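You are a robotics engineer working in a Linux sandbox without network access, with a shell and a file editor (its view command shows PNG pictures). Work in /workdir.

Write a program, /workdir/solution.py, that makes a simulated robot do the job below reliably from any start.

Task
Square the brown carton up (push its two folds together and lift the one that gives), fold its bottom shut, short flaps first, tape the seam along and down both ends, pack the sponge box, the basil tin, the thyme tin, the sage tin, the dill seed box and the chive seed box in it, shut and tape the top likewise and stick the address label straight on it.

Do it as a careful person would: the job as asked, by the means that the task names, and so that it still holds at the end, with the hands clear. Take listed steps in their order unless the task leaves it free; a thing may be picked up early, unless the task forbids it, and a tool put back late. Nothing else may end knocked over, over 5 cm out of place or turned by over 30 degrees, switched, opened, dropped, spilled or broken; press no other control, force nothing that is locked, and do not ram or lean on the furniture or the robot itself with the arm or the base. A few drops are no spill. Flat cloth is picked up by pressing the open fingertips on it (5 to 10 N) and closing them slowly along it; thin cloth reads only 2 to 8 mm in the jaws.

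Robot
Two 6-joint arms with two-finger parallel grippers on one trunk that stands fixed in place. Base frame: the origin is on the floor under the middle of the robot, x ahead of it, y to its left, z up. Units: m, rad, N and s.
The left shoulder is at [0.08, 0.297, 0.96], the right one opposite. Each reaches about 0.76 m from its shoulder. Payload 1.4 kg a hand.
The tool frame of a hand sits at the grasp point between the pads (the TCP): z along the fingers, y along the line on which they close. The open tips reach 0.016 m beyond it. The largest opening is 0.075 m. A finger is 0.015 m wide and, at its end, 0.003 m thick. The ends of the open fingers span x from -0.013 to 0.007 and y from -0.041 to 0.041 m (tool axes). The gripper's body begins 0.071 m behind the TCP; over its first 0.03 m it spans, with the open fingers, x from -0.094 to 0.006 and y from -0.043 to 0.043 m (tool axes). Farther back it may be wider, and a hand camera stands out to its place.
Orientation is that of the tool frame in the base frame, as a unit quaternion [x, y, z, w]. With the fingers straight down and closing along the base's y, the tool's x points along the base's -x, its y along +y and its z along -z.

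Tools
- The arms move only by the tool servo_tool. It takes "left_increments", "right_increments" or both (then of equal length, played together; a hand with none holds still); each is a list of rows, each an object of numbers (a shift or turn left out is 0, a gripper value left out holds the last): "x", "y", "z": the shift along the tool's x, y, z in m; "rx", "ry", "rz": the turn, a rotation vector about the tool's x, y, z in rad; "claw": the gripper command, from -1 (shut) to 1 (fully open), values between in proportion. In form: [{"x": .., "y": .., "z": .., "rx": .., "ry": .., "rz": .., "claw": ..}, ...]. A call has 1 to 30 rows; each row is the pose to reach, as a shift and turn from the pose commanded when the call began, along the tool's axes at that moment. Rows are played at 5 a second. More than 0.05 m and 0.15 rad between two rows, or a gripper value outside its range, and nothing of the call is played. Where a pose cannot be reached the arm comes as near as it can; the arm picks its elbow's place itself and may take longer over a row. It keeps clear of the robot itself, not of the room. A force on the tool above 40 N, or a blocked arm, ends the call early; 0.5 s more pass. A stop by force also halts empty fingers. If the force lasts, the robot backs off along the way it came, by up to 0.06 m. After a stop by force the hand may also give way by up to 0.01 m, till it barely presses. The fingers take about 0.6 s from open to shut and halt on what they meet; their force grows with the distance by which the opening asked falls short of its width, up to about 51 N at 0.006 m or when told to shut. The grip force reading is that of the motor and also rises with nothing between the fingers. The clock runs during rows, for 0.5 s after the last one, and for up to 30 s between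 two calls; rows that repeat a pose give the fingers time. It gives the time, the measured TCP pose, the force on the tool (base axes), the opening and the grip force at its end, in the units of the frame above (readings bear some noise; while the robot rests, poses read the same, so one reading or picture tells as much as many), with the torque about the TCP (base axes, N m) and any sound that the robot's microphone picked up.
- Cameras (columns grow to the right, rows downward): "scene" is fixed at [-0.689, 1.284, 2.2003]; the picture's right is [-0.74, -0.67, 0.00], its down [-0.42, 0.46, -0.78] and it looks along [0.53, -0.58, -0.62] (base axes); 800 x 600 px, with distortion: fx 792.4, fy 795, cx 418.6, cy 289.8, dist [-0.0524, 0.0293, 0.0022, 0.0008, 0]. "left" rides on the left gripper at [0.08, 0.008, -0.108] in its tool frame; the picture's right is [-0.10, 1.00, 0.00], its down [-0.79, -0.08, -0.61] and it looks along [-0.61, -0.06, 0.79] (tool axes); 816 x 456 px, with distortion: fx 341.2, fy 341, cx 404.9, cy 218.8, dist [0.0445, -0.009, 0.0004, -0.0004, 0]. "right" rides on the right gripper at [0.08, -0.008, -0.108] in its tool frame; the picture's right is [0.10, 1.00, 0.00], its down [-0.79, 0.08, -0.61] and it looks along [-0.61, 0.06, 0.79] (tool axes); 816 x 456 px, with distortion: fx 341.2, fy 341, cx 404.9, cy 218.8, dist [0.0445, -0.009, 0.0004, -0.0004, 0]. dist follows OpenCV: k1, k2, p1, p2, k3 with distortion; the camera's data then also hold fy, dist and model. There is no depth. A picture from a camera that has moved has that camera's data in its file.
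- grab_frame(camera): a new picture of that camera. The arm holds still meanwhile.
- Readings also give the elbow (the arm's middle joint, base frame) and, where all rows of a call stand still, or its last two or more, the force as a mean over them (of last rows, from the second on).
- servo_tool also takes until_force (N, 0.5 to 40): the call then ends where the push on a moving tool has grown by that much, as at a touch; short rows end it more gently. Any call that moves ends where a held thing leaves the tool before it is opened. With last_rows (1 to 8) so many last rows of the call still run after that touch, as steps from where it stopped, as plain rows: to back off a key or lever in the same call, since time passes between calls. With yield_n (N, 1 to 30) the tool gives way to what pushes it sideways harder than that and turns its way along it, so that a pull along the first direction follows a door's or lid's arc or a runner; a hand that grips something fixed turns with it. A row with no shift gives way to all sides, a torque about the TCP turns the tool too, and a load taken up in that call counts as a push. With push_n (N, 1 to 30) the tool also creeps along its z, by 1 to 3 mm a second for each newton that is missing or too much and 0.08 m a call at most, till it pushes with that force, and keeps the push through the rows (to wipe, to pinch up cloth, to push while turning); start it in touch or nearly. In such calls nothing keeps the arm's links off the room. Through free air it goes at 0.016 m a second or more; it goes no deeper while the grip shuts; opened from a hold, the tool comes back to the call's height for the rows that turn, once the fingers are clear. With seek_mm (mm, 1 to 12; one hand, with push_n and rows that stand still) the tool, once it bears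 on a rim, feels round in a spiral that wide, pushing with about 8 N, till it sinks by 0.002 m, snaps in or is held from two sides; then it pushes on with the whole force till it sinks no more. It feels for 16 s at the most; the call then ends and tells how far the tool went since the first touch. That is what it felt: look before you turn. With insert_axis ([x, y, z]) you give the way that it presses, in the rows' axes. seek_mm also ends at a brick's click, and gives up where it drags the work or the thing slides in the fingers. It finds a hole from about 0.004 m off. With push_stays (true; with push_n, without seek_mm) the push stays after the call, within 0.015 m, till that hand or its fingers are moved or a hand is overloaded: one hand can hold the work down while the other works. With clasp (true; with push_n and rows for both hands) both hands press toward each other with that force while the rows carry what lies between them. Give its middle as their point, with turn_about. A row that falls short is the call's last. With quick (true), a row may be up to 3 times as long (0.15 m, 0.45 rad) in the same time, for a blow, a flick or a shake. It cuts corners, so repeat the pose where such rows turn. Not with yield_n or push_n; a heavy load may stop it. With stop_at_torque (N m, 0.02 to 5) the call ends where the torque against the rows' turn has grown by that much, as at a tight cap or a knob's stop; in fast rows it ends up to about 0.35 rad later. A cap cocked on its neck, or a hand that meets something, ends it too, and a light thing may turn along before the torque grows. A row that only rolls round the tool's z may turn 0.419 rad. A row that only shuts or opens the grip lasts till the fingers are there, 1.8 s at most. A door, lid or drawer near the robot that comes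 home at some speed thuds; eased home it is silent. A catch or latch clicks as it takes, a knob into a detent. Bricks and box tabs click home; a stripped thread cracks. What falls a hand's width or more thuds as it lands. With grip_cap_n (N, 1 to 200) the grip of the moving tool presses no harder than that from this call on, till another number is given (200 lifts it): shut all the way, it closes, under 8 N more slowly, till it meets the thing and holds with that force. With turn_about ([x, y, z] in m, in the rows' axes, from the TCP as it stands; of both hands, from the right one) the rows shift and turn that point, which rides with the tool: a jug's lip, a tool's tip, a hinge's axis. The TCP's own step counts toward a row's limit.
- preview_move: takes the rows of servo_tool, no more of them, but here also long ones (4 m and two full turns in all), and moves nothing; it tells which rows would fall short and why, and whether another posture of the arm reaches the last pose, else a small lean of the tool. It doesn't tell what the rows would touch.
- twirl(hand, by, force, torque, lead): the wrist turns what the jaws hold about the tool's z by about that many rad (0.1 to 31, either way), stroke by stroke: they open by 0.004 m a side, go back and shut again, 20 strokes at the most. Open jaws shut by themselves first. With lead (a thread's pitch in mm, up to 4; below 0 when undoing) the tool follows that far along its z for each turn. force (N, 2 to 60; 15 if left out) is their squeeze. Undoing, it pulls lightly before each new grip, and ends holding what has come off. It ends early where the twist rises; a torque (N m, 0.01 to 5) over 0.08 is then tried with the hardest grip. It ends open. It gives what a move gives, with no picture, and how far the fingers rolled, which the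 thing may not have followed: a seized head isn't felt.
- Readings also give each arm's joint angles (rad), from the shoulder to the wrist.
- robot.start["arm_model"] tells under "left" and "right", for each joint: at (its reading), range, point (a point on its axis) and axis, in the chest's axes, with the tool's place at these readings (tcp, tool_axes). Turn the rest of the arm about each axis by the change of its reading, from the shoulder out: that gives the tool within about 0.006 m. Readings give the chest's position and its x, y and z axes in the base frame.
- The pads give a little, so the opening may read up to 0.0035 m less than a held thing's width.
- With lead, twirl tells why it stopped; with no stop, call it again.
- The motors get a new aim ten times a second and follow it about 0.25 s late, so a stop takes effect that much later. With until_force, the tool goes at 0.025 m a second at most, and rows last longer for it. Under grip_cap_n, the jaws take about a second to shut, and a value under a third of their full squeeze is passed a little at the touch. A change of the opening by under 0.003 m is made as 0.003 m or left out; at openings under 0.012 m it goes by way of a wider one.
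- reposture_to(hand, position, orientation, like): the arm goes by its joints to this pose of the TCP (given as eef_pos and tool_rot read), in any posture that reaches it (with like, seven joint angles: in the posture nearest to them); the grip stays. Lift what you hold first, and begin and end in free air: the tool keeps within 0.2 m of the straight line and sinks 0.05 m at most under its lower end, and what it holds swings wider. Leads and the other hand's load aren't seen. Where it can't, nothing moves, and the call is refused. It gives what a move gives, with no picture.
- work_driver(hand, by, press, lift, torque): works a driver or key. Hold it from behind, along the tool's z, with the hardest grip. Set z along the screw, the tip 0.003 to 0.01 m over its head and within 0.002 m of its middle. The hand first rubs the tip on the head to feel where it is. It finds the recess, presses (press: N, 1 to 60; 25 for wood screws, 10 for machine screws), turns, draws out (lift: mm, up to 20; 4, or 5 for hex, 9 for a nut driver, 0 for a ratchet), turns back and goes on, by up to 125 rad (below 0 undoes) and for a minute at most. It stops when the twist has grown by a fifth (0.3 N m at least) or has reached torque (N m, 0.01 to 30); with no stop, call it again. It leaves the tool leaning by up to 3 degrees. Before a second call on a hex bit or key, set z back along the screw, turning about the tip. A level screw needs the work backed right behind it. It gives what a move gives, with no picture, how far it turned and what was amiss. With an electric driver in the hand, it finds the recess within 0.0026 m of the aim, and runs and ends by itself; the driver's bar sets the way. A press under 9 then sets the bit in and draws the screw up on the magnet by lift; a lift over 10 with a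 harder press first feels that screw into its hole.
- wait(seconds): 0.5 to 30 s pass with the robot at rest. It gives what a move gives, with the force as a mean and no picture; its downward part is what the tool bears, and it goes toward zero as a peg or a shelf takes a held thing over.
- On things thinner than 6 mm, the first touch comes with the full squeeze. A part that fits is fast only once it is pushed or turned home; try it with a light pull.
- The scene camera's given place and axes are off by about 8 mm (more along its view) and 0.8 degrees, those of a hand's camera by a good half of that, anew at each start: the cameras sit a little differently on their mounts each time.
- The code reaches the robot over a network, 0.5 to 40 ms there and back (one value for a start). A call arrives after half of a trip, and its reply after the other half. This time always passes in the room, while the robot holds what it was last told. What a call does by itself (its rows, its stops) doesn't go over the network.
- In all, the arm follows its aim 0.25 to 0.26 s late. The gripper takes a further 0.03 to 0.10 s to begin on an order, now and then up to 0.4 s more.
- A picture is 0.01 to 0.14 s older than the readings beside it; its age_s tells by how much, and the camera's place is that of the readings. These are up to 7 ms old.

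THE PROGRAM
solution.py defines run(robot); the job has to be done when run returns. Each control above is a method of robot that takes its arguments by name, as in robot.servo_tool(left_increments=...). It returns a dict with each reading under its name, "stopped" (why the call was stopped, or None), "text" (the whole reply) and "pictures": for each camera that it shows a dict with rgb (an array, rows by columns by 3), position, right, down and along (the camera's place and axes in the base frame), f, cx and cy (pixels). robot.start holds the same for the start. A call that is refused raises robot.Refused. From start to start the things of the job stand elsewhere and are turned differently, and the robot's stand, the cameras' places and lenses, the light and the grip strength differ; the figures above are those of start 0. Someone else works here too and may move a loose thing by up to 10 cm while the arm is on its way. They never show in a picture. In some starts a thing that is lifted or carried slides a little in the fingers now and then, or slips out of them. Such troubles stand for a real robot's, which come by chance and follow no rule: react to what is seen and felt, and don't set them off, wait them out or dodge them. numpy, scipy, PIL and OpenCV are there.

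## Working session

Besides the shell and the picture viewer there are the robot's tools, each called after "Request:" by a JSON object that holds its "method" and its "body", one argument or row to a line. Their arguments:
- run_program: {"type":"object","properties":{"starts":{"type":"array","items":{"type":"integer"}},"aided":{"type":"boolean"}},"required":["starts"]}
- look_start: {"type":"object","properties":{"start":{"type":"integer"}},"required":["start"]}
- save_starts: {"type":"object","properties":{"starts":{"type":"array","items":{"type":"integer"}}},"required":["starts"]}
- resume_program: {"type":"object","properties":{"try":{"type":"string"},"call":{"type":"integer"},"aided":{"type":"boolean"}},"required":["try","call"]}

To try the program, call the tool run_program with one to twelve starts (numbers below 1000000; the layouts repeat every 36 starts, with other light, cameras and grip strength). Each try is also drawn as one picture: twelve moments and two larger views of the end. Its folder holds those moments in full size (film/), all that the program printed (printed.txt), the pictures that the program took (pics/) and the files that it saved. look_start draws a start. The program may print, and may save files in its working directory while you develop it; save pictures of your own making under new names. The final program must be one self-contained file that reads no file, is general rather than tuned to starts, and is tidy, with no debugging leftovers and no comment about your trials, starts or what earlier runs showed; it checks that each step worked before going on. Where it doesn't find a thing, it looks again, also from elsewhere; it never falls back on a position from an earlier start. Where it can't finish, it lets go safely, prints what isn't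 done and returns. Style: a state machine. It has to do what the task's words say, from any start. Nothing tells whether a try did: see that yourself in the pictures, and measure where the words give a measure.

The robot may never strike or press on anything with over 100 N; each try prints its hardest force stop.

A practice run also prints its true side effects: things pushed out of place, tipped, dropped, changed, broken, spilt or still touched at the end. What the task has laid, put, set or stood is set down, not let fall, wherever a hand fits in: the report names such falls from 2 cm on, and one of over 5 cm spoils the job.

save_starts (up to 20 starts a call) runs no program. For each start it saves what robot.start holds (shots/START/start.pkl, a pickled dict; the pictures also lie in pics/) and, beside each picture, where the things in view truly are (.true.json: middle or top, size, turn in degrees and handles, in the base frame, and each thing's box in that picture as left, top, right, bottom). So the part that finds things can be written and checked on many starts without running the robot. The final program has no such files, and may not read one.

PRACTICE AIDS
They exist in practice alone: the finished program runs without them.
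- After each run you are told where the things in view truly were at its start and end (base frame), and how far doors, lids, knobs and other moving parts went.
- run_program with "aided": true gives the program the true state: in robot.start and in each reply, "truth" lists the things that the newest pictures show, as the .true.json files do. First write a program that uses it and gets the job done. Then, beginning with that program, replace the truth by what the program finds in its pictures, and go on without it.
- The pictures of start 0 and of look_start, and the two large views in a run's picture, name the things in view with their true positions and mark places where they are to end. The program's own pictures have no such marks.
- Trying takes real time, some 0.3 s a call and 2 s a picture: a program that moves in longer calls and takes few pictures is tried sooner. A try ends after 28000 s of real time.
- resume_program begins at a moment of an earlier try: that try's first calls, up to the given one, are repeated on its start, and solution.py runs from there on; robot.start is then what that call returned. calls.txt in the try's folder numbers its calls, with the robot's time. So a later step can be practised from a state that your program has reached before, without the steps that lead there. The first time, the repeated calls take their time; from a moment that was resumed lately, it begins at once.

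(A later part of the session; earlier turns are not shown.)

```bash
cd /workdir; cat src/a_geometry.py src/d_sight.py
```

```text
"""Square up a carton, tape its bottom, pack it, tape its top and label it."""
import contextlib
import copy
import functools
import itertools
import re
from collections import Counter
from dataclasses import dataclass, field, replace
from enum import Enum

import cv2
import numpy as np
from scipy.linalg import block_diag
from scipy.ndimage import maximum_filter
from scipy.optimize import least_squares
from scipy.spatial import ConvexHull
from scipy.spatial.distance import cdist
from scipy.spatial.transform import Rotation

# ------------------------------------------------------------------ geometry

rad, deg, norm = np.radians, np.degrees, np.linalg.norm
X, Y, Z = np.eye(3)


def vec(*values):
    return np.array(values, float)


def unit(v):
    return np.asarray(v, float) / norm(v)


def wrap(angle, period=2 * np.pi):
    return (angle + period / 2) % period - period / 2


def rot(v):
    return Rotation.from_rotvec(v).as_matrix()


def rotvec(R):
    return Rotation.from_matrix(R).as_rotvec()


def Rx(a):
    c, s = np.cos(a), np.sin(a)
    return np.array([[1.0, 0, 0], [0, c, -s], [0, s, c]])


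def Ry(a):
    c, s = np.cos(a), np.sin(a)
    return np.array([[c, 0, s], [0, 1.0, 0], [-s, 0, c]])


def Rz(a):
    c, s = np.cos(a), np.sin(a)
    return np.array([[c, -s, 0], [s, c, 0], [0, 0, 1.0]])


def axes(z, x):
    """The orientation with this z axis whose x axis is nearest to x."""
    z = unit(z)
    x = unit(np.asarray(x, float) - z * np.dot(z, x))
    return np.column_stack([x, np.cross(z, x), z])


def pose(p=(0, 0, 0), R=np.eye(3)):
    T = np.eye(4)
    T[:3, :3], T[:3, 3] = R, p
    return T


def nudge(x):
    """The pose given by a shift and a rotation vector."""
    return pose(x[:3], rot(x[3:6]))


def inv(T):
    return pose(-T[:3, :3].T @ T[:3, 3], T[:3, :3].T)


def apply(T, points):
    return np.asarray(points, float) @ T[:3, :3].T + T[:3, 3]


def shifted(T, d):
    return pose(T[:3, 3] + d, T[:3, :3])


def raised(T, height):
    return shifted(T, Z * height)


def yaw_of(T):
    return np.arctan2(T[1, 0], T[0, 0])


def apart(A, B):
    """Distance and angle between two poses."""
    cosine = (np.trace(A[:3, :3].T @ B[:3, :3]) - 1) / 2
    return norm(A[:3, 3] - B[:3, 3]), np.arccos(np.clip(cosine, -1, 1))


def blend(A, B, t):
    turn = rotvec(A[:3, :3].T @ B[:3, :3])
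    return pose(A[:3, 3] + (B[:3, 3] - A[:3, 3]) * t, A[:3, :3] @ rot(turn * t))


def grid(*ranges):
    return np.array(list(itertools.product(*ranges)), float)


def corners(half):
    return grid(*((-h, h) if h else [0] for h in half))


def balls(points, radius=0.0):
    """Spheres as rows of x, y, z, radius."""
    points = np.atleast_2d(points)
    return np.c_[points, np.full(len(points), radius)]


def carried(T, spheres):
    return np.c_[apply(T, spheres[:, :3]), spheres[:, 3]]


def between(spheres, others):
    return (cdist(spheres[:, :3], others[:, :3]) - spheres[:, 3:] - others[:, 3]).min()


def box_distance(points, T, half):
    """Signed distance of points from the box with pose T."""
    d = np.abs((points - T[:3, 3]) @ T[:3, :3]) - half
    return norm(np.maximum(d, 0), axis=1) + np.minimum(d.max(1), 0)


# ------------------------------------------------------------------ pictures and calibration

ERROR_SIZES = np.r_[rad([0.25, 0.4, 0.6, 2.5, 1.5, 1.5]), [0.003] * 3, [0.003, 0.003, 0.004], rad([0.6] * 3)]
WOBBLE = np.r_[[0.0006] * 3, rad([0.12] * 3)]


BINS = 12  # directions of edges that are told apart


def edge_filter(angle, width):
    y, x = np.mgrid[-7:8, -7:8]
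    across, along = x * np.cos(angle) + y * np.sin(angle), y * np.cos(angle) - x * np.sin(angle)
    kernel = across * np.exp(-0.5 * ((across / width) ** 2 + (along / 2.6) ** 2))
    return (kernel / (kernel * across).sum()).astype('float32')


def sharp_edges(rgb):
    """For each direction, the pixels on a sharp edge; the wood's grain and shadows are too soft to count."""
    tones = np.log(rgb.astype('float32') + 15) @ np.float32([[0.3, 1, 0.5], [0.5, -1, 0.5], [0.2, 0, -1]])
    angles = np.arange(BINS) * np.pi / BINS
    fine, soft = (np.array([norm(cv2.filter2D(tones, -1, edge_filter(a, width)), axis=2) for a in angles]) for width in (1, 2.6))
    sharp = fine - 0.9 * soft > 1.2 * cv2.blur(fine.min(0), (41, 41))
    facing = fine > 0.85 * fine.max(0)
    found = []
    for angle, strength, candidates in zip(angles, fine, sharp & facing):
        beside = [cv2.warpAffine(strength, np.float32([[1, 0, side * np.cos(angle)], [0, 1, side * np.sin(angle)]]), strength.shape[::-1])
                  for side in (-1, 1)]
        _, labels, stats, _ = cv2.connectedComponentsWithStats((candidates & (strength >= np.maximum(*beside))).astype('uint8'))
        found.append((stats[:, cv2.CC_STAT_AREA] >= 6)[labels] & (labels > 0))
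    return found


class View:
    """A hand camera's picture and the pose that it was taken from."""

    def __init__(self, picture, hand, q, errors, opening, other_arm):
        self.rgb, self.hand, self.q, self.opening, self.other_arm = picture['rgb'], hand, q, opening, other_arm
        self.lens = np.array([[picture['f'], 0, picture['cx']], [0, picture['fy'], picture['cy']], [0, 0, 1]])
        self.dist = np.array(picture['dist'], float)
        self.place(errors)
        self.maps = {}

    def place(self, errors):
        self.pose = actual(self.hand, self.q, errors) @ camera_mount(self.hand, errors)
        return self.pose

    def slopes(self, pixels):
        return cv2.undistortPoints(np.array(pixels, float).reshape(-1, 1, 2), self.lens, self.dist).reshape(-1, 2)

    def rays(self, pixels):
        slopes = self.slopes(pixels)
        return np.c_[slopes, np.ones(len(slopes))] @ self.pose[:3, :3].T

    def at_height(self, pixels, height):
        rays, eye = self.rays(pixels), self.pose[:3, 3]
        return eye + rays * ((height - eye[2]) / rays[:, 2:])

    def project(self, points):
        """Pixels of points; far outside the picture for those that the lens does not cover."""
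        x, y, depth = np.moveaxis((np.asarray(points, float) - self.pose[:3, 3]) @ self.pose[:3, :3], -1, 0)
        x, y = (a / np.maximum(depth, 1e-4) for a in (x, y))
        k1, k2, p1, p2, k3 = self.dist
        r = x * x + y * y
        gain = 1 + r * (k1 + r * (k2 + r * k3))
        bent = np.stack([x * gain + 2 * p1 * x * y + p2 * (r + 2 * x * x), y * gain + 2 * p2 * x * y + p1 * (r + 2 * y * y)], -1)
        covered = r < 1.3 * norm(self.lens[:2, 2] / self.lens[0, 0]) ** 2
        return np.where(covered[..., None], bent * self.lens.diagonal()[:2] + self.lens[:2, 2], -1e4)

    def free(self):
        """The pixels that the robot does not hide."""
        mask, tool = np.ones(self.rgb.shape[:2], 'uint8'), self.pose @ inv(camera_mount(self.hand))
        rim = np.r_[np.eye(3), -np.eye(3), corners((0.58,) * 3)]
        for part in [carried(tool, part) for part in hand_parts(round(self.opening, 3))[:3]] + self.other_arm:
            local = apply(inv(self.pose), (part[:, None, :3] + (part[:, None, 3:] + 0.002) * rim).reshape(-1, 3))
            local = local[local[:, 2] > 0.01]
            if len(local):
                pixels = local[:, :2] / local[:, 2:] * self.lens.diagonal()[:2] * 1.01 + self.lens[:2, 2]
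                cv2.fillConvexPoly(mask, cv2.convexHull(pixels.astype('int32')), 0)
        return cv2.erode(mask, np.ones((7, 7)), borderValue=0) > 0

    def edge_distance(self):
        """For each direction, how far a pixel is from an edge, in quarter pixels."""
        maps = [cv2.distanceTransform((~(edges & self.free)).astype('uint8'), cv2.DIST_L2, 3) for edges in sharp_edges(self.rgb)]
        return np.minimum(4 * np.array(maps), 255).astype('uint8')

    def evidence(self, width):
        """For each direction, how much nearer than by chance a pixel is to an edge, in hundredths."""
        if width not in self.maps:
            nearness = (100 * np.exp(-0.5 * (np.arange(256) / 4 / width) ** 2)).astype('float32')
            self.maps[width] = np.array([(near - cv2.blur(near, (51, 51))) * self.free for near in nearness[self.edge_distance]], 'int8')
        return self.maps[width]


def find_tracks(views):
    """Marks seen in three or more views, each as rows of view number and the two slopes of its ray."""
    sift = cv2.SIFT_create(nfeatures=2500, contrastThreshold=0.012)
    greys = [cv2.cvtColor(view.rgb, cv2.COLOR_RGB2GRAY) for view in views]
    spots, marks = [], []
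    for grey, view in zip(greys, views):
        same = np.array([g for g, other in zip(greys, views) if other.hand == view.hand])
        gripper = (np.percentile(same, 80, axis=0) < 0.55 * np.median(same) + 15).astype('uint8')
        gripper[420:] = 1
        free = cv2.resize(1 - cv2.dilate(gripper, np.ones((11, 11))), None, fx=2, fy=2)
        even = np.clip(grey * (120 / np.median(grey)), 0, 255).astype('uint8')
        keys, words = sift.detectAndCompute(cv2.resize(even, None, fx=2, fy=2, interpolation=cv2.INTER_CUBIC), free)
        spots.append(view.slopes(np.array([key.pt for key in keys]) / 2 - 0.375))
        marks.append(np.sqrt(words / words.sum(1, keepdims=True)))
    parent = {}

    def root(a):
        while parent.setdefault(a, a) != a:
            a = parent[a]
        return a

    for i, j in itertools.combinations(range(len(views)), 2):
        likeness = marks[i] @ marks[j].T
        rows, best = np.arange(len(likeness)), likeness.argmax(1)
        mutual, top = likeness.argmax(0)[best] == rows, likeness[rows, best]
        likeness[rows, best] = 0
        good = np.flatnonzero(mutual & (1 - top < 0.6 * (1 - likeness.max(1))))
        if len(good) >= 15:
            fits = cv2.findEssentialMat(spots[i][good], spots[j][best[good]], np.eye(3), cv2.RANSAC, 0.999, 0.0024)[1]
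            for a in good[fits.ravel() > 0] if fits is not None and fits.sum() >= 12 else ():
                parent[root((i, a))] = root((j, best[a]))
    groups = {}
    for a in list(parent):
        groups.setdefault(root(a), []).append(a)
    return [np.array([(i, *spots[i][k]) for i, k in group]) for group in groups.values()
            if len({i for i, _ in group}) == len(group) >= 3]


def meeting_point(eyes, rays):
    """Where rays come nearest to each other, and how well that is defined."""
    rays = rays / norm(rays, axis=1, keepdims=True)
    across = np.eye(3) - rays[:, :, None] * rays[:, None, :]
    total = across.sum(0)
    return np.linalg.solve(total + 1e-9 * np.eye(3), np.einsum('nij,nj->i', across, eyes)), np.linalg.eigvalsh(total)[0]


def adjust(views, tracks):
    """Bundle adjustment: both arms' errors, the marks' places and how many marks each view shows."""
    count, arms = len(views), [HANDS.index(view.hand) for view in views]
    errors, wobble = np.zeros((2, 15)), np.zeros((count, 6))

    def cameras():
        return np.array([view.place(errors[arm]) @ nudge(w) for view, arm, w in zip(views, arms, wobble)])

    C, points, seen = cameras(), [], []
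    for track in tracks:
        i = track[:, 0].astype(int)
        rays = np.einsum('nij,nj->ni', C[i, :3, :3], np.c_[track[:, 1:], np.ones(len(i))])
        point, spread = meeting_point(C[i, :3, 3], rays)
        if spread > 0.02 and 0.2 < point[0] < 1.2 and 0.6 < point[2] < 1.3 and (((point - C[i, :3, 3]) * rays).sum(1) > 0.1).all():
            seen.append(np.c_[track, np.full(len(i), len(points))])
            points.append(point)
    if len(points) < 50:
        raise Trouble('too few marks to calibrate on')
    seen, points = np.concatenate(seen), np.array(points)
    i, slopes, j = seen[:, 0].astype(int), seen[:, 1:3], seen[:, 3].astype(int)
    sizes, pixel = np.r_[ERROR_SIZES, ERROR_SIZES, np.tile(WOBBLE, count)], 0.5 / views[0].lens[0, 0]
    for step in range(22):
        C = cameras()
        local = np.einsum('nji,nj->ni', C[i, :3, :3], points[j] - C[i, :3, 3])
        depth = np.maximum(local[:, 2:], 0.05)
        miss = (local[:, :2] / depth - slopes) / pixel
        weight = 1 / (1 + (norm(miss, axis=1) / max(1.2, 60 * 0.7 ** step)) ** 2)
        lens = np.concatenate([np.eye(2) / depth[:, None], (-local[:, :2] / depth ** 2)[:, :, None]], axis=2) / pixel
        by_camera = np.concatenate([-lens, np.cross(lens, local[:, None])], axis=2)
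        by_point = lens @ C[i, :3, :3].transpose(0, 2, 1)
        Wc, Wp = (J.transpose(0, 2, 1) * weight[:, None, None] for J in (by_camera, by_point))
        Hp, gp = np.tile(10 * np.eye(3), (len(points), 1, 1)), np.zeros((len(points), 3))
        Hc, gc, joint = np.zeros((count, 6, 6)), np.zeros((count, 6)), np.zeros((len(points), count, 6, 3))
        np.add.at(Hp, j, Wp @ by_point)
        np.add.at(gp, j, (Wp @ miss[:, :, None])[..., 0])
        np.add.at(Hc, i, Wc @ by_camera)
        np.add.at(gc, i, (Wc @ miss[:, :, None])[..., 0])
        joint[j, i] = Wc @ by_point
        joint, Hp = joint.reshape(len(points), count * 6, 3), np.linalg.inv(Hp)
        H = block_diag(*Hc) - np.tensordot(joint @ Hp, joint, ([0, 2], [0, 2]))
        g = gc.ravel() - np.einsum('pij,pj->i', joint @ Hp, gp)
        M = np.c_[np.zeros((count * 6, 30)), np.eye(count * 6)]
        for k, (view, arm) in enumerate(zip(views, arms)):
            moved = [view.place(errors[arm] + change) for change in np.eye(15) * 1e-5]
            moved = inv(view.place(errors[arm])) @ moved
            M[k * 6:k * 6 + 6, arm * 15:arm * 15 + 15] = np.c_[moved[:, :3, 3], rotvec(moved[:, :3, :3])].T / 1e-5
        change = -np.linalg.solve(M.T @ H @ M + np.diag(sizes ** -2), M.T @ g + np.r_[errors.ravel(), wobble.ravel()] / sizes ** 2)
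        errors += change[:30].reshape(2, 15)
        wobble += change[30:].reshape(count, 6)
        points -= np.einsum('pij,pj->pi', Hp, gp + np.einsum('pji,j->pi', joint, M @ change))
    for view, camera in zip(views, cameras()):
        view.pose = camera
    return errors, points[np.bincount(j, weight > 0.5) >= 3], np.bincount(i, weight > 0.5, count)
```

```bash
cd /workdir; cat src/e_things.py src/e_zmodels.py src/f_eyes.py
```

```text
# ------------------------------------------------------------------ the things on the table

WALL, END = 0.0785, 0.1135  # half the carton's outer width and length
BOARD, FLAP, HEIGHT = 0.0035, 0.075, 0.1
BOTTOM_UP, UPRIGHT = TABLE + 0.176, TABLE + 0.103  # heights of the upper crease
TRAY_TOP = TABLE + 0.009
TRAY = vec(0.095, 0.135, 0.0045)

GUN_HEIGHT, HANDLE_WIDTH = TABLE + 0.038, 0.022
ROLLER, GUN_CENTRE, GUN_WEIGHT = vec(0.141, -0.05, 0), vec(0.035, 0, -0.005), vec(0, 0, 2.9)
GUN_SHAPE = np.r_[balls(grid(np.linspace(-0.137, -0.02, 6), [-0.017], [0]), 0.017),
                  balls([(0.04 + 0.03 * np.cos(a), 0.012 + 0.03 * np.sin(a), 0) for a in rad(range(0, 360, 45))], 0.027),
                  balls(grid((0.1, 0.125), [-0.04], [0]), 0.027)]
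LABEL = vec(0.057, 0.038, 0)
LABEL_ON_FEEDER = pose((-0.005, -0.137, 0.046))  # from the tape gun's place
LABEL_PLACE = pose((-0.036, 0, 0.003), Rz(np.pi / 2))  # from the middle of the carton's top


@dataclass(eq=False)
class Ware:
    """One of the goods: its size, with y where the jaws close, its place on the tray, and where it goes in the carton."""
    name: str
    size: np.ndarray
    on_tray: tuple
    across: float
    along: float
    base: float = 0.0

    @property
    def round(self):
        return self.size[0] == self.size[1]


# The goods lie near the carton's middle, where they leave the short flaps room to be folded well in.
TIN = vec(0.05, 0.05, 0.032)
WARES = [Ware('sponge box', vec(0.08, 0.052, 0.042), (-0.047, 0.082), -0.008, 0.005),
         Ware('basil tin', TIN, (0.05, -0.088), 0.04, 0.033),
         Ware('thyme tin', TIN, (0.05, 0), 0.04, -0.032),
         Ware('sage tin', TIN, (0.05, 0.088), -0.04, 0, base=0.041),
         Ware('dill seed box', vec(0.06, 0.042, 0.024), (-0.047, -0.09), 0.04, 0, base=0.03),
         Ware('chive seed box', vec(0.042, 0.06, 0.024), (-0.047, -0.008), 0.035, 0, base=0.054)]


def standing_at(x, y, yaw, z=TABLE):
    return pose((x, y, z), Rz(yaw))


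def on_table(T):
    return standing_at(T[0, 3], T[1, 3], yaw_of(T))


def gun_boxes(T):
    return {'gun roll': (T @ pose((0.04, 0.012, 0)), vec(0.05, 0.05, 0.029)),
            'gun nose': (T @ pose((0.11, -0.035, 0)), vec(0.045, 0.03, 0.029)),
            'gun handle': (T @ pose((-0.08, -0.017, 0)), vec(0.073, 0.013, 0.018))}


class Lie(Enum):
    """How the carton rests on the table."""
    TUBE = 'on a long wall, open at both ends'
    BOTTOM_UP = 'bottom up'
    ON_SIDE = 'on a long wall, with its bottom shut'
    UPRIGHT = 'upright'


@dataclass
class Carton:
    """The carton's place on the table, how far it is opened, and how far its upper flaps are folded in."""
    place: np.ndarray
    lie: Lie = Lie.TUBE
    opening: float = rad(2)
    flaps: np.ndarray = field(default_factory=lambda: np.zeros(4))  # far, left, near, right

    @property
    def crease(self):
        return raised(self.place, (BOTTOM_UP if self.lie is Lie.BOTTOM_UP else UPRIGHT) - TABLE)

    @property
    def bounds(self):
        """The lowest and highest corner of a box round it, in the frame of its place."""
        reach = HEIGHT / 2 + FLAP
        if self.lie is Lie.TUBE:
            over, up = 0.152 * np.cos(self.opening), 0.152 * np.sin(self.opening)
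            return vec(-reach, -END - max(over, 0), 0), vec(reach, END - min(over, 0), up + 2 * BOARD)
        if self.lie is Lie.ON_SIDE:
            return vec(-reach, -END, 0), vec(HEIGHT / 2 + BOARD, END, 2 * WALL)
        return vec(-WALL, -END, 0), vec(WALL, END, self.crease[2, 3] - TABLE + max(FLAP * np.cos(self.flaps.min()), BOARD))


class Bench:
    """What is known of the things on the table, kept as the rig's obstacles."""

    def __init__(self, rig):
        self.obstacles = rig.obstacles
        self.marks = np.zeros((0, 2))
        self.station = self.gun = self.carton = None
        self.wares = {}

    def stands_on_table(self, T, half):
        self.marks = np.r_[self.marks, apply(T, corners(half))[:, :2]]

    def on_the_table(self, points):
        """How far points lie inside the part of the table that things were seen to stand on."""
        planes = ConvexHull(self.marks).equations
        return -(points[:, :2] @ planes[:, :2].T + planes[:, 2]).max()

    def set_poster(self, foot):
        self.obstacles['poster'] = foot @ pose(R=Ry(rad(30))) @ pose((0.1, 0, 0.15)), vec(0.1, 0.215, 0.155)
        self.stands_on_table(foot, (0, 0.21, 0))

    def set_tray(self, T):
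        self.obstacles['tray'] = raised(on_table(T), TRAY[2]), TRAY
        self.stands_on_table(T, TRAY)

    def set_station(self, T):
        """T is the tape gun's own place, on a board that it shares with the label feeder."""
        self.station = T
        board = T @ pose((0, -0.068, -0.0335)), vec(0.165, 0.135, 0.0045)
        edge = apply(board[0], corners(board[1]))[:, 1].min()
        self.obstacles.update({'board': board, 'feeder': (T @ pose((0.008, -0.137, 0.01)), vec(0.075, 0.06, 0.039)),
                               'wall': (pose((0.5, edge - 0.235, 1.2)), vec(1, 0.2, 1))})
        self.stands_on_table(*board)

    def set_gun(self, T):
        self.gun = T
        self.forget('gun')
        if T is not None:
            self.obstacles.update(gun_boxes(T))

    def set_ware(self, ware, T):
        self.wares[ware.name] = T
        self.forget(ware.name)
        if T is not None:
            self.obstacles[ware.name] = T, ware.size / 2

    def set_carton(self, carton):
        self.carton = carton
        low, high = carton.bounds
        self.obstacles['carton'] = carton.place @ pose((low + high) / 2), (high - low) / 2

    def forget(self, prefix):
        for name in [name for name in self.obstacles if name.startswith(prefix)]:
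            del self.obstacles[name]


# ------------------------------------------------------------------ fitting shapes to pictures
# A shape is a list of convex solids and their poses, in a frame that stands on the table.

class Solid:
    """An upright prism: the planes of its faces, and points along its edges with the step from one to the next."""

    def __init__(self, outline, half_height):
        low, high = (np.c_[outline, np.full(len(outline), z)] for z in (-half_height, half_height))
        self.planes = np.unique(ConvexHull(np.r_[low, high]).equations.round(6), axis=0)
        points, steps = [], []
        for a, b in zip(np.r_[low, high, low], np.r_[np.roll(low, 1, 0), np.roll(high, 1, 0), high]):
            count = round(norm(b - a) / 0.008)
            points += [a + (b - a) * (k + 0.5) / count for k in range(count)]
            steps += [(b - a) / max(count, 1)] * count
        self.points, self.steps = np.array(points), np.array(steps)


@functools.lru_cache(maxsize=None)
def block(x, y, z):
    return Solid(vec((-x, -y), (x, -y), (x, y), (-x, y)), z)


@functools.lru_cache(maxsize=None)
def drum(radius, z):
    angles = np.linspace(0, 2 * np.pi, min(32, int(radius / 0.0008)), endpoint=False)
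    return Solid(radius * np.c_[np.cos(angles), np.sin(angles)], z)


def first_hits(shape, eye, rays):
    """At which multiple of its length each ray meets the shape or the table, and the surface's normal there."""
    depth, normals = np.where(rays[:, 2] < 0, (TABLE - 0.001 - eye[2]) / np.minimum(rays[:, 2], -1e-9), 1e9), np.tile(Z, (len(rays), 1))
    for solid, T in shape:
        faces = solid.planes[:, :3] @ T[:3, :3].T
        toward = rays @ faces.T
        crossing = -(faces @ (eye - T[:3, 3]) + solid.planes[:, 3]) / np.where(toward == 0, 1e-12, toward)
        entries = np.where(toward < 0, crossing, -np.inf)
        entry = entries.max(1)
        hit = (entry > 0) & (entry < depth) & (entry < np.where(toward < 0, np.inf, crossing).min(1))
        depth[hit], normals[hit] = entry[hit], faces[entries[hit].argmax(1)]
    return depth, normals


def edge_points(shape):
    """Points on the edges of a shape, and the next point after each."""
    return np.concatenate([apply(T, [solid.points, solid.points + solid.steps]) for solid, T in shape], axis=1)


def showing(shape, points, view):
    """Which of these edge points a view shows as an edge."""
    eye = view.pose[:3, 3]
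    rays = points[0] - eye
    length, aside = norm(rays, axis=1), np.cross(rays, points[1] - points[0])
    aside *= (1.2 / view.lens[0, 0] * length / (norm(aside, axis=1) + 1e-12))[:, None]
    seen = np.flatnonzero((1 - first_hits(shape, eye, rays)[0]) * length < 0.001)
    both = rays[seen] + aside[seen], rays[seen] - aside[seen]
    (depth, normals), (depth2, normals2) = (first_hits(shape, eye, side) for side in both)
    step = ((both[0] * depth[:, None] - both[1] * depth2[:, None]) * normals).sum(1)
    return seen[((normals * normals2).sum(1) < 0.9) | (np.abs(step) > 0.002)]


def in_picture(view, points):
    """Edge points' pixels, their edges' normals and direction numbers, and the length that each stands for."""
    pixels, ahead = view.project(points)
    along = ahead - pixels
    angle = np.arctan2(along[..., 0], -along[..., 1])
    return (pixels, np.stack([np.cos(angle), np.sin(angle)], -1), np.rint(angle * BINS / np.pi).astype(int) % BINS,
            np.minimum(norm(along, axis=-1), 12))


def lookup(maps, directions, pixels):
    column, row = (np.clip(np.rint(pixels[..., k]), 0, maps.shape[-1 - k] - 1).astype(int) for k in (0, 1))
    return maps[directions, row, column]


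class Fit:
    """A model, which is a function from values to a shape, laid over some views."""

    def __init__(self, model, values, views, only=slice(None)):
        self.model, self.values, self.views, self.only = model, np.array(values, float), views, only
        shape = model(self.values)
        self.points = edge_points(shape[only])
        self.seen = [showing(shape, self.points, view) for view in views]

    def support(self, points=None, width=1.3):
        """How many pixels of the model's edges the pictures bear out."""
        total, points = 0, self.points if points is None else points
        for view, seen in zip(self.views, self.seen):
            pixels, _, directions, lengths = in_picture(view, points[..., seen, :])
            total += (lookup(view.evidence(width), directions, pixels) * lengths).sum(-1) / 100
        return total

    def score(self):
        return self.support()

    def extent(self):
        """How many pixels of the model's edges are in sight."""
        sights = [in_picture(view, self.points[:, seen]) for view, seen in zip(self.views, self.seen)]
        return sum(lookup(view.free[None], 0, sight[0]) @ sight[3] for view, sight in zip(self.views, sights))

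    @property
    def share(self):
        return self.score / (self.extent + 50)

    def at(self, values):
        return Fit(self.model, values, self.views)

    def swept(self, reach, turn, count):
        """The likeliest places within reach for a model whose first values are x, y and yaw."""
        pivot = self.points[0].mean(0) * (1, 1, 0)
        size = norm((self.points[0] - pivot)[:, :2], axis=1).max()
        steps = [step * np.arange(-(span // step), span // step + 1) for span, step in ((reach, 0.007), (reach, 0.007), (turn, 0.01 / size))]
        shifts = grid(steps[0], steps[1], [0])
        few = copy.copy(self)
        used = np.unique(np.concatenate([seen[::3] for seen in self.seen]))
        few.seen = [np.flatnonzero(np.isin(used, seen[::3])) for seen in self.seen]
        turned = [(self.points[:, None, used] - pivot) @ Rz(a).T + pivot for a in steps[2]]
        scores = np.stack([few.support(points + shifts[:, None], 4) for points in turned], -1).reshape(tuple(map(len, steps)))
        peaks = np.argwhere(scores == maximum_filter(scores, 3))
        fits = []
        for i, j, k in peaks[np.argsort(-scores[tuple(peaks.T)])[:count]]:
            place = Rz(steps[2][k]) @ (vec(*self.values[:2], 0) - pivot) + pivot
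            fits.append(self.at([place[0] + steps[0][i], place[1] + steps[1][j], self.values[2] + steps[2][k], *self.values[3:]]))
        return fits

    def scanned(self, index, choices, only=slice(None)):
        """The fit with the best of these choices for one of its values, which moves only these solids."""
        ways = [np.r_[self.values[:index], choice, self.values[index + 1:]] for choice in choices]
        return self.at(max(ways, key=lambda values: Fit(self.model, values, self.views, only).support(width=2)))

    def polished(self, sizes, reaches=(7, 4, 3, 2)):
        """Draw the model's edges onto the nearest ones in the pictures; sizes tell how unsure the values are."""
        fit, sizes = self, np.array(sizes, float)
        for reach in reaches:
            moved = np.array([edge_points(self.model(fit.values + 0.01 * change))[0] for change in np.diag(sizes)])
            offsets, slopes, misses, weights = np.arange(-reach, reach + 0.1, 0.5), [], [], []
            for view, seen in zip(fit.views, fit.seen):
                pixels, normals, directions, lengths = in_picture(view, fit.points[:, seen])
                distance = lookup(view.edge_distance, directions[:, None], pixels[:, None] + offsets[:, None] * normals[:, None])
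                pull = (distance <= 2) * np.exp(-2 * (offsets / reach) ** 2)
                pull = pull * (np.abs(offsets - offsets[pull.argmax(1)][:, None]) <= 1)
                misses.append(pull @ offsets / (pull.sum(1) + 1e-9))
                weights.append(lengths / 30 * pull.any(1))
                slopes.append(((view.project(moved[:, seen]) - pixels) * normals).sum(-1).T / 0.01)
            slopes, misses, weights = map(np.concatenate, (slopes, misses, weights))
            change = np.zeros(len(sizes))
            for _ in range(5):
                weighted = slopes.T * weights / (1 + ((misses - slopes @ change) * 3 / reach) ** 2)
                change = np.linalg.solve(weighted @ slopes + np.eye(len(sizes)), weighted @ misses)
            fit = fit.at(fit.values + change * sizes)
        return fit


def best(fits):
    return max(fits, key=lambda fit: fit.score)


# The carton's body has z along its walls toward its bottom; its turn about y, and its middle's height, in each lie.
LIES = {Lie.TUBE: (-90, None), Lie.BOTTOM_UP: (0, 0.126), Lie.ON_SIDE: (90, WALL), Lie.UPRIGHT: (180, 0.0525)}


def carton_shape(lie, values):
    """The four upper flaps, the walls and the other flaps, from x, y, yaw, the opening and the upper flaps' angles."""
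    turn, height = LIES[lie]
    over = (WALL - BOARD) * vec(np.sin(values[3]), -np.cos(values[3]), 0)
    body = standing_at(*values[:3]) @ pose((0, over[1], BOARD + over[0]) if lie is Lie.TUBE else Z * height, Ry(rad(turn)))
    along = Y * (END - BOARD)
    ring = [over - along, over + along, along - over, -along - over]
    upper, others = [], []
    for k in (2, 1, 0, 3) if lie is Lie.UPRIGHT else range(4):
        a, b, short = ring[k], ring[(k + 1) % 4], k % 2
        wall = body @ pose((a + b) / 2, Rz(np.arctan2(*(b - a)[1::-1]) - np.pi / 2)) @ pose(X * BOARD / 2)
        half = (WALL if short else END) - BOARD
        others.append((block(BOARD / 2, half, 0.0505 - short * BOARD), wall))
        for top in (False, True):
            is_upper = top == (lie is Lie.UPRIGHT)
            shut = not top and lie in (Lie.ON_SIDE, Lie.UPRIGHT)
            angle = np.pi / 2 if shut else values[4 + len(upper)] if is_upper else 0
            hinge = wall @ pose(R=Rx(np.pi * top)) @ pose(Z * (0.0505 - short * BOARD), Ry(-angle))
            (upper if is_upper else others).append((block(BOARD / 2, half - 0.002, FLAP / 2), hinge @ pose(Z * FLAP / 2)))
    return upper + others
# ------------------------------------------------------------------ looking

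# Where anything may be until the table has been seen.
UNSEEN = {'unseen things': (pose((0.65, 0, TABLE)), vec(0.42, 0.8, 0.1)),
          'unseen poster': (pose((0.8, 0.05, TABLE), Ry(rad(30))), vec(0.2, 0.42, 0.5)),
          'unseen wall': (pose((0.5, -0.68, 1.2)), vec(1, 0.2, 1))}
REST = {LEFT: pose((0.29, 0.46, 0.99), Rz(0.4) @ DOWN), RIGHT: pose((0.33, -0.33, 0.98), DOWN)}


class Eyes:
    """Takes the hands' cameras to where they can see a thing, and tells the bench where it is."""

    def __init__(self, rig, bench):
        self.rig, self.bench = rig, bench

    def snap(self, hand):
        rig = self.rig
        picture = rig.picture(hand)
        return View(picture, hand, rig.joints(hand), rig.errors[hand], rig.width(hand), rig.parts(OTHER[hand]))

    def vantage(self, hand, centre, distance, azimuth, elevation):
        """A free pose in which the hand's camera sees a point from about this far, this side and this high."""
        rig, back = self.rig, inv(camera_mount(hand))
        other, now = rig.standing(OTHER[hand]), inverse(hand, rig.aim[hand])[0]
        changes = grid(rad(range(-75, 76, 15)), rad(range(-24, 25, 12)), (-0.15, 0, 0.15), rad(range(-75, 76, 25)))
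        found = []
        for cost, (turn, rise, far, roll) in sorted(zip(norm(changes * (1, 1.3, 2, 0.4), axis=1), changes.tolist())):
            if found and cost > min(found)[0]:
                break
            R = Rz(azimuth + turn) @ Ry(-elevation - rise)
            T = pose(centre + R[:, 0] * distance * (1 + far), axes(-R[:, 0], R[:, 1]) @ Rz(roll) @ Rx(-0.15)) @ back
            q, margin = inverse(hand, rig.told(hand, T)) if inverse(hand, T)[1] > 0 else (None, 0)
            if margin > 0.06 and rig.clearance(hand, q, JAW, other=other) > 0.035:
                found.append((cost + 0.5 * norm((q - now) * LEVERS), len(found), T))
        return min(found)[2] if found else None

    def look(self, centre, distance, ways):
        """Pictures of a point by {hand: (azimuth, elevation)}, with the azimuth counted toward the hand's side."""
        for hand, (azimuth, elevation) in ways.items():
            T = self.vantage(hand, centre, distance, SIDE[hand] * rad(azimuth), rad(elevation))
            if T is not None:
                self.rig.travel(hand, T, JAW, dwell=2)
        return [self.snap(hand) for hand in ways]

    def tour(self, hand, count):
        """Pictures of the leaflet behind the work, from postures as different as there is room for."""
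        rig, postures, views = self.rig, [], []
        other, mount = rig.standing(OTHER[hand]), camera_mount(hand)
        while len(postures) < count:
            place = rig.random.uniform((0.3, -0.12, 0.88), (0.55, 0.4, 1.1)) * (1, SIDE[hand], 1)
            T = pose(place, rot(rig.random.normal(0, 0.5, 3)) @ Ry(-0.45) @ DOWN)
            (q, margin), C = inverse(hand, T), T @ mount
            if margin > 0.15 and unit((0.66, 0.05, 0.8) - C[:3, 3]) @ C[:3, 2] > 0.88 and rig.clearance(hand, q, other=other) > 0.05:
                postures.append(q)
        while postures:
            q = postures.pop(int(norm(postures - rig.joints(hand), axis=1).argmin()))
            with contextlib.suppress(Trouble):
                rig.travel(hand, forward(hand, q), dwell=2)
                views.append(self.snap(hand))
        return views

    def calibrate(self):
        """Look the table over with both hands and learn the arms' errors; gives the views of the table and the marks seen."""
        rig, table, views = self.rig, [], []
        rig.obstacles.update(UNSEEN)
        rig.travel(RIGHT, REST[RIGHT])
        for hand, side in SIDE.items():
            for across, azimuth, elevation in ((0.37, 180, 65), (0.37, 235, 50), (0.2, 180, 55), (0.02, 180, 62), (0.02, 125, 55)):
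                table += self.look(vec(0.47, across * side, TABLE), 0.4, {hand: (azimuth, elevation)})
            views += self.tour(hand, 18)
            rig.travel(hand, REST[hand])
        errors, marks, _ = adjust(table + views, find_tracks(table + views))
        rig.calibrate(errors)
        return table, views, marks
```

```bash
cd /workdir; cat src/c_rig.py; cat src/b_arms.py
```

```text
# ------------------------------------------------------------------ moving

TABLE = 0.74
ROW_TIME = 0.2
NO_FORCE, NO_LOAD = np.zeros(3), np.zeros((0, 4))


class Trouble(Exception):
    """A step did not work."""


class Slipped(Trouble):
    """A held thing left the fingers."""


class Rig:
    """Both arms, in calibrated poses, and what they must keep clear of."""

    def __init__(self, robot):
        self.robot = robot
        self.reply = robot.start
        self.errors = {hand: np.zeros(15) for hand in HANDS}
        self.aim = {hand: self.at(hand) for hand in HANDS}
        self.adrift = set(HANDS)
        self.loads = dict.fromkeys(HANDS, NO_LOAD)
        self.obstacles = {'table': (pose((0.7, 0, TABLE - 0.3)), vec(0.5, 1.2, 0.3)),
                          'stand': (pose((0, 0, 0.868)), vec(0.14, 0.48, 0.028)),
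                          'column': (pose((0, 0, 0.5)), vec(0.1, 0.1, 0.35)),
                          'mast': (pose((-0.04, 0, 1.3)), vec(0.03, 0.03, 0.4))}
        self.random = np.random.default_rng(0)

    def calibrate(self, errors):
        told = {hand: self.told(hand, self.aim[hand]) for hand in HANDS}
        self.errors = dict(zip(HANDS, errors))
        self.aim = {hand: self.true(hand, told[hand]) for hand in HANDS}

    def true(self, hand, T):
        """Where the tool is when the motors read T."""
        q = inverse(hand, T)[0]
        return actual(hand, q, self.errors[hand]) @ inv(forward(hand, q)) @ T

    def told(self, hand, T):
        """What the motors read when the tool is at T."""
        guess = T
        for _ in range(3):
            guess = guess @ inv(self.true(hand, guess)) @ T
        return guess

    def reading(self, hand):
        return pose(self.reply[hand + '_eef_pos'], Rotation.from_quat(self.reply[hand + '_tool_rot']).as_matrix())

    def at(self, hand):
        return self.true(hand, self.reading(hand))

    def joints(self, hand):
        return np.delete(self.reply[hand + '_joint angles'], 2)

    def width(self, hand):
        return self.reply[hand + '_gripper_width']

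    def force(self, hand):
        return np.array(self.reply[hand + '_contact_force'])

    def margin(self, hand, T):
        """How far the joints keep from their limits with the tool at T."""
        return inverse(hand, self.told(hand, T))[1]

    def anchor(self, hand):
        """Moves count from the commanded pose, which is not known after a stop: set it to where the hand is."""
        with contextlib.suppress(self.robot.Refused):
            reply, T = self.reply, self.at(hand)
            self.reply = self.robot.reposture_to(hand=hand, position=list(reply[hand + '_eef_pos']), like=list(reply[hand + '_joint angles']),
                                                 orientation=list(reply[hand + '_tool_rot']))
            self.aim[hand] = T
            if not self.reply['stopped']:
                self.adrift.remove(hand)

    def play(self, rows, opening=None, **options):
        """Play rows of {hand: pose}; opening is {hand: metres between the jaws}, with 0 for shut."""
        while rows:
            for hand in self.adrift & set(rows[0]):
                self.anchor(hand)
            sent = {hand: [reachable(hand, self.told(hand, row[hand])) for row in rows[:30]] for hand in rows[0]}
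            increments = {}
            for hand, poses in sent.items():
                back = inv(self.told(hand, self.aim[hand]))
                steps = [np.r_[D[:3, 3], rotvec(D[:3, :3])].tolist() for D in (back @ T for T in poses)]
                claw = {'claw': min(2 * float(opening[hand]) / JAW - 1, 1)} if hand in (opening or ()) else {}
                increments[hand + '_increments'] = [dict(zip(('x', 'y', 'z', 'rx', 'ry', 'rz'), s), **claw) for s in steps]
            try:
                self.reply = self.robot.servo_tool(**increments, **options)
            except self.robot.Refused as refusal:
                raise Trouble(f'a move was refused: {refusal}')
            stopped, short = self.reply['stopped'], re.search(r'out of reach.*?row (\d+)', self.reply['text'])
            for hand, poses in sent.items():
                self.aim[hand] = self.at(hand) if stopped else self.true(hand, poses[int(short.group(1)) - 1 if short else -1])
                if stopped or short:
                    self.adrift.add(hand)
            slip = re.search(r'row (\d+).*left the tool', stopped or '')
            if slip and any(len(self.loads[hand]) for hand in sent):
                raise Slipped(stopped)
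            if short or stopped and not slip:
                raise Trouble(stopped or 'a pose was out of reach')
            rows = rows[int(slip.group(1)) if slip else 30:]

    def move(self, *stops, speed=0.1, turn=0.5, dwell=0, **options):
        """Move the hands together in straight lines through stops of {hand: pose}."""
        rows, last = [], {hand: self.aim[hand] for stop in stops for hand in stop}
        for stop in stops:
            goal = {**last, **stop}
            seconds = max(max(vec(*apart(last[hand], goal[hand])) / (speed, turn)) for hand in goal)
            count = max(1, int(np.ceil(seconds / ROW_TIME - 0.01)))
            rows += [{hand: blend(last[hand], goal[hand], k / count) for hand in goal} for k in range(1, count + 1)]
            last = goal
        self.play(rows + [last] * dwell, **options)

    def follow(self, hand, *poses, **options):
        self.move(*({hand: T} for T in poses), **options)

    def grip(self, hand, opening, force=200):
        self.play([{hand: self.aim[hand]}] * 5, {hand: opening}, grip_cap_n=force)

    def wait(self, seconds):
        self.reply = self.robot.wait(seconds=seconds)

    def picture(self, hand):
        return self.robot.grab_frame(camera=hand)['pictures'][hand]

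    def parts(self, hand):
        T, links = arm_parts(hand, inverse(hand, self.at(hand))[0])
        return links + [carried(T, part) for part in hand_parts(round(self.width(hand), 3))]

    def shape(self, hand, q, width=None, bare=False):
        T, links = arm_parts(hand, q)
        tool = hand_parts(round(self.width(hand) if width is None else width, 3))
        return np.concatenate([*links, carried(T, np.concatenate([*tool, NO_LOAD if bare else self.loads[hand]]))])

    def gaps(self, spheres, boxes):
        return np.min([box_distance(spheres[:, :3], *box) for box in boxes], axis=0) - spheres[:, 3]

    def around(self, ignore=()):
        return [box for name, box in self.obstacles.items() if not name.startswith(ignore)]

    def clearance(self, hand, q, width=None, ignore=(), other=None):
        """The least distance of an arm from the obstacles and from the other arm's spheres."""
        spheres = self.shape(hand, q, width)
        gap = self.gaps(spheres, self.around(ignore)).min()
        if other is None:
            return gap
        return min(gap, between(spheres, other) - 0.01)

    def eased(self, hand, T, point, boxes, width=0.0, room=0.01, hold=1.0):
        """The pose near T that is within reach and leaves room to the boxes; a point of the tool is held in place."""
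        def moved(x):
            return T @ pose(point) @ nudge(x) @ pose(-point)

        def faults(x):
            q, margins = solve(hand, moved(x))
            tight = np.maximum(room - self.gaps(self.shape(hand, q, width, bare=True), boxes), 0)
            return np.r_[hold * x[:3], 0.025 * x[3:], tight, 0.3 * np.maximum(0.08 - margins, 0)]

        if not faults(np.zeros(6)).any():
            return T
        return moved(least_squares(faults, np.zeros(6), x_scale=[0.1] * 3 + [1] * 3, max_nfev=20, ftol=1e-3).x)

    def poised(self, hand, T, force=NO_FORCE, point=FINGERTIP, width=0.0):
        """The command that has a point of the tool, placed as at T, exert a force on the carton."""
        T = self.eased(hand, T, point, self.around(('carton', 'table')), width, room=0.008, hold=5)
        return pressing(hand, T, force, point)

    def standing(self, hand):
        return self.shape(hand, inverse(hand, self.at(hand))[0])

    def plan(self, hand, start, goal, width):
        """Joint waypoints from start to goal that keep clear of everything, or None."""
        other = self.standing(OTHER[hand])
        ends = [(q, self.clearance(hand, q, width, other=other)) for q in (start, goal)]

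        def length(a, b):
            return norm((a - b) * LEVERS, axis=-1)

        def free(a, b):
            for q in np.linspace(a, b, int(length(a, b) / 0.015) + 2)[1:]:
                need = min(0.035, *(gap + 0.15 * length(q, end) for end, gap in ends)) - 0.004
                if self.clearance(hand, q, width, other=other) < need:
                    return False
            return True

        if free(start, goal):
            return [start, goal]
        trees = [[start]], [[goal]]
        low = np.maximum(np.minimum(start, goal) - 0.9, LIMITS[:, 0] + 0.09)
        high = np.minimum(np.maximum(start, goal) + 0.9, LIMITS[:, 1] - 0.09)
        for attempt in range(1500):
            grown, far = trees[attempt % 2], trees[1 - attempt % 2]
            sample = self.random.uniform(low, high)
            branch = min(grown, key=lambda path: length(path[-1], sample))
            q = branch[-1] + (sample - branch[-1]) * min(1, 0.12 / length(branch[-1], sample))
            if not free(branch[-1], q):
                continue
            grown.append(branch + [q])
            near = min(far, key=lambda path: length(path[-1], q))
            if free(q, near[-1]):
                path = (grown[-1] + near[::-1])[::-1 if attempt % 2 else 1]
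                short = [start]
                while len(path) > 1:
                    skip = next(k for k in range(len(path) - 1, 0, -1) if k == 1 or free(path[0], path[k]))
                    path = path[skip:]
                    short.append(path[0])
                return short
        return None

    def travel(self, hand, T, opening=None, speed=0.22, dwell=0):
        """Take a hand through free air to T, setting its jaws on the way."""
        T = self.true(hand, reachable(hand, self.told(hand, T)))
        width = max(self.width(hand), opening or 0)
        path = self.plan(hand, inverse(hand, self.aim[hand])[0], inverse(hand, T)[0], width)
        if path is None:
            raise Trouble(f'no free way for the {hand} hand')
        rows = []
        for a, b in zip(path, path[1:]):
            fine = [forward(hand, q) for q in np.linspace(a, b, 21)]
            seconds = 20 * max(max(vec(*apart(A, B)) / (speed, 3 * speed)) for A, B in zip(fine, fine[1:]))
            pace = np.ones(int(seconds / ROW_TIME) + 3)
            pace[[1, -2]], pace[[0, -1]] = 0.7, 0.35
            rows += [{hand: forward(hand, a + (b - a) * t)} for t in np.cumsum(pace) / pace.sum()]
        self.play(rows + rows[-1:] * dwell, None if opening is None else {hand: opening})

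    def back_off(self, hand, room=0.03):
        """Draw a hand straight away from whatever it is near."""
        for _ in range(3):
            T, other = self.at(hand), self.standing(OTHER[hand])

            def clear(T):
                q, margin = inverse(hand, T)
                return self.clearance(hand, q, other=other) + min(margin, 0)

            if clear(T) > room:
                return
            ways = [Z, -T[:3, 2]] + [unit(Rz(a) @ vec(1, 0, up)) for a in rad(range(0, 360, 45)) for up in (0.2, 1.2)]
            way = max(ways, key=lambda way: sum(clear(shifted(T, way * step)) for step in (0.01, 0.02, 0.04)))
            with contextlib.suppress(Trouble):
                self.follow(hand, shifted(T, way * 0.04), speed=0.06)


# ------------------------------------------------------------------ the arms

LEFT, RIGHT = HANDS = ('left', 'right')
SIDE = {LEFT: 1.0, RIGHT: -1.0}
OTHER = {LEFT: RIGHT, RIGHT: LEFT}
DOWN = np.diag([-1.0, 1.0, -1.0])
LIMITS = np.array([[-2.58, 3.02], [-1.536, 2.06], [0.035, 3.054], [-1.536, 1.536], [0.035, 3.107], [-2.06, 2.06]])
UPPER_ARM, FOREARM, WRIST_LINK = 0.264, vec(-0.06, 0, 0.245), 0.074
WRIST_TO_TCP = vec(0.044, 0, 0.1663)
FINGERTIP = vec(0, 0, 0.016)
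JAW = 0.075
STIFFNESS = vec(350, 350, 300, 11, 10.5, 11)
RESTING = vec(0, 0.2, 1.7, 1.24, 1.57, 0)
LEVERS = vec(0.45, 0.45, 0.35, 0.25, 0.2, 0.15)


def shoulder(hand):
    return vec(0.06, 0.3 * SIDE[hand], 0.96)


def chain(hand, q):
    """The joints' places, the wrist link's orientation and the tool pose."""
    mirror = -SIDE[hand]
    A = Rz(mirror * q[0])
    top = shoulder(hand) + 0.02 * A[:, 0]
    elbow = top + A @ Ry(q[1])[:, 2] * UPPER_ARM
    knuckle = elbow + A @ Ry(q[1] + q[2]) @ FOREARM
    link = A @ Ry(q[1] + q[2] + q[3])
    wrist = knuckle + link[:, 2] * WRIST_LINK
    R = link @ Rx(mirror * (q[4] - np.pi / 2)) @ Rz(mirror * q[5])
    return (top, elbow, knuckle, wrist), link, pose(wrist + R @ WRIST_TO_TCP, R)


def forward(hand, q):
    return chain(hand, q)[2]


def solve(hand, T):
    """Joint angles for a tool pose, and how far each, and the arm's stretch, keeps from its limit."""
    mirror, R = -SIDE[hand], T[:3, :3]
    wrist = T[:3, 3] - R @ WRIST_TO_TCP - shoulder(hand)
    azimuth = np.arctan2(wrist[1], wrist[0])
    M = Rz(-azimuth) @ R
    pitch = wrap(np.arctan2(M[0, 2], M[2, 2]) - 2.1) + 2.1
    out = np.hypot(*wrist[:2]) - 0.02 - WRIST_LINK * np.sin(pitch)
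    up = wrist[2] - WRIST_LINK * np.cos(pitch)
    a, b, d = UPPER_ARM, norm(FOREARM), np.hypot(out, up)
    bend = np.arccos(np.clip((d * d - a * a - b * b) / (2 * a * b), -1, 1))
    lift = np.arctan2(out, up) - np.arctan2(b * np.sin(bend), a + b * np.cos(bend))
    elbow = bend + np.arctan2(-FOREARM[0], FOREARM[2])
    swing = np.arcsin(np.clip(-M[1, 2], -1, 1))
    q = vec(mirror * azimuth, lift, elbow, pitch - lift - elbow, mirror * swing + np.pi / 2,
            mirror * np.arctan2(M[1, 0], M[1, 1]))
    return q, np.r_[np.minimum(q - LIMITS[:, 0], LIMITS[:, 1] - q), (a + b - 0.002 - d) * 10]


def inverse(hand, T):
    q, margins = solve(hand, T)
    return q, margins.min()


def joint_axes(hand, q):
    (top, elbow, knuckle, wrist), link, T = chain(hand, q)
    mirror, across = -SIDE[hand], link[:, 1]
    origins = np.array([shoulder(hand), top, elbow, knuckle, wrist, wrist])
    return origins, np.array([mirror * Z, across, across, across, mirror * link[:, 0], mirror * T[:3, 2]]), T


def torques(hand, q, point, force):
    origins, directions, _ = joint_axes(hand, q)
    return np.cross(directions, point - origins) @ force


RESTING_LEVERS = {hand: torques(hand, RESTING, forward(hand, RESTING)[:3, 3], np.eye(3)).T for hand in HANDS}


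def droop(hand, q):
    """What the arm's own weight bends each joint beyond its reading."""
    origins, directions, T = joint_axes(hand, q)
    centres = np.r_[(origins[1:4] + origins[2:5]) / 2, [origins[4], origins[4] + T[:3, :3] @ vec(0.005, 0, 0.07)]]
    weights = 9.81 * vec(1.4, 1.0, 0.45, 0.4, 0.75) * (np.arange(1, 6) >= np.arange(6)[:, None])
    moments = weights @ centres - weights.sum(1)[:, None] * origins
    torque = (np.cross(Z, moments) * directions).sum(1)
    return rad(vec(0, 0.03, 0.03, 0.3, 0.3, 0) * torque + vec(0, 0.05, 0.1, 0.15, 0.15, 0.15) * np.tanh(torque / 0.05))


def actual(hand, q, errors):
    """The tool's pose at readings q, given the joints' errors and the tool's shift in the resting posture."""
    return shifted(forward(hand, q + errors[:6] + droop(hand, q)), errors[6:9] - RESTING_LEVERS[hand] @ errors[:6])


def pressing(hand, T, force, point=FINGERTIP):
    """The pose to command so that the soft arm stands at T while a point of the tool exerts a force."""
    q = inverse(hand, T)[0]
    bent = q + torques(hand, q, apply(T, point), np.asarray(force, float)) / STIFFNESS
    return forward(hand, bent) @ inv(forward(hand, q)) @ T


def reachable(hand, T):
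    """T itself, or the pose nearest to it that the arm can take."""
    q, margin = inverse(hand, T)
    if margin > 0.008:
        return T

    def miss(q):
        P = forward(hand, q)
        return np.r_[P[:3, 3] - T[:3, 3], 0.015 * rotvec(P[:3, :3] @ T[:3, :3].T)]

    low, high = LIMITS[:, 0] + 0.008, LIMITS[:, 1] - 0.008
    low[2] = 0.45
    return forward(hand, least_squares(miss, np.clip(q, low + 1e-4, high - 1e-4), bounds=(low, high), max_nfev=25).x)


@functools.lru_cache(maxsize=None)
def hand_parts(width):
    """Spheres round each finger, the plate behind them, the motor and the camera, in the tool's frame."""
    steps = np.linspace(0, 1, 7)[:, None]
    fingers = [np.concatenate([vec(x0, side * (width / 2 + y0), 0.016) * (1 - steps) + vec(x1, side * (width / 2 + y1), -0.056) * steps
                               for x0, x1 in ((0.007, 0.007), (-0.004, -0.045), (-0.014, -0.096))
                               for y0, y1 in ((0, 0), (0.003, 0.028))]) for side in (-1, 1)]
    slide = 0.045 + 0.28 * width
    plate = grid(np.linspace(-0.094, 0.006, 5), np.linspace(-slide, slide, 5), (-0.06, -0.086))
    camera = apply(pose((0.087, 0, -0.117), Ry(-0.656)), grid((-0.012, 0.012), (-0.02, 0, 0.02), (-0.003, 0.003)))
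    return [*map(balls, fingers), balls(plate), balls(grid([-0.044], [0], (-0.11, -0.14, -0.17)), 0.032),
            balls(np.r_[grid((0, 0.025, 0.05), [0], [-0.123]), camera], 0.012)]


def arm_parts(hand, q):
    """The tool's pose, and spheres round the upper arm, the forearm and the wrist."""
    (top, elbow, knuckle, wrist), link, T = chain(hand, q)
    steps, back = np.linspace(0, 1, 7)[:, None], link[:, 0]
    return T, [balls(top + (elbow - top) * steps[2:], 0.05), balls(elbow + (knuckle - elbow) * steps[1:], 0.045),
               balls([wrist, wrist - 0.04 * back, wrist - 0.07 * back, (knuckle + wrist) / 2 - 0.06 * back], 0.036)]


def camera_mount(hand, errors=np.zeros(15)):
    side = SIDE[hand]
    R = axes((-0.609, -0.059 * side, 0.791), (-0.097 * side, 0.9953, 0))
    return pose((0.08, 0.008 * side, -0.1077), R) @ nudge(errors[9:])
```

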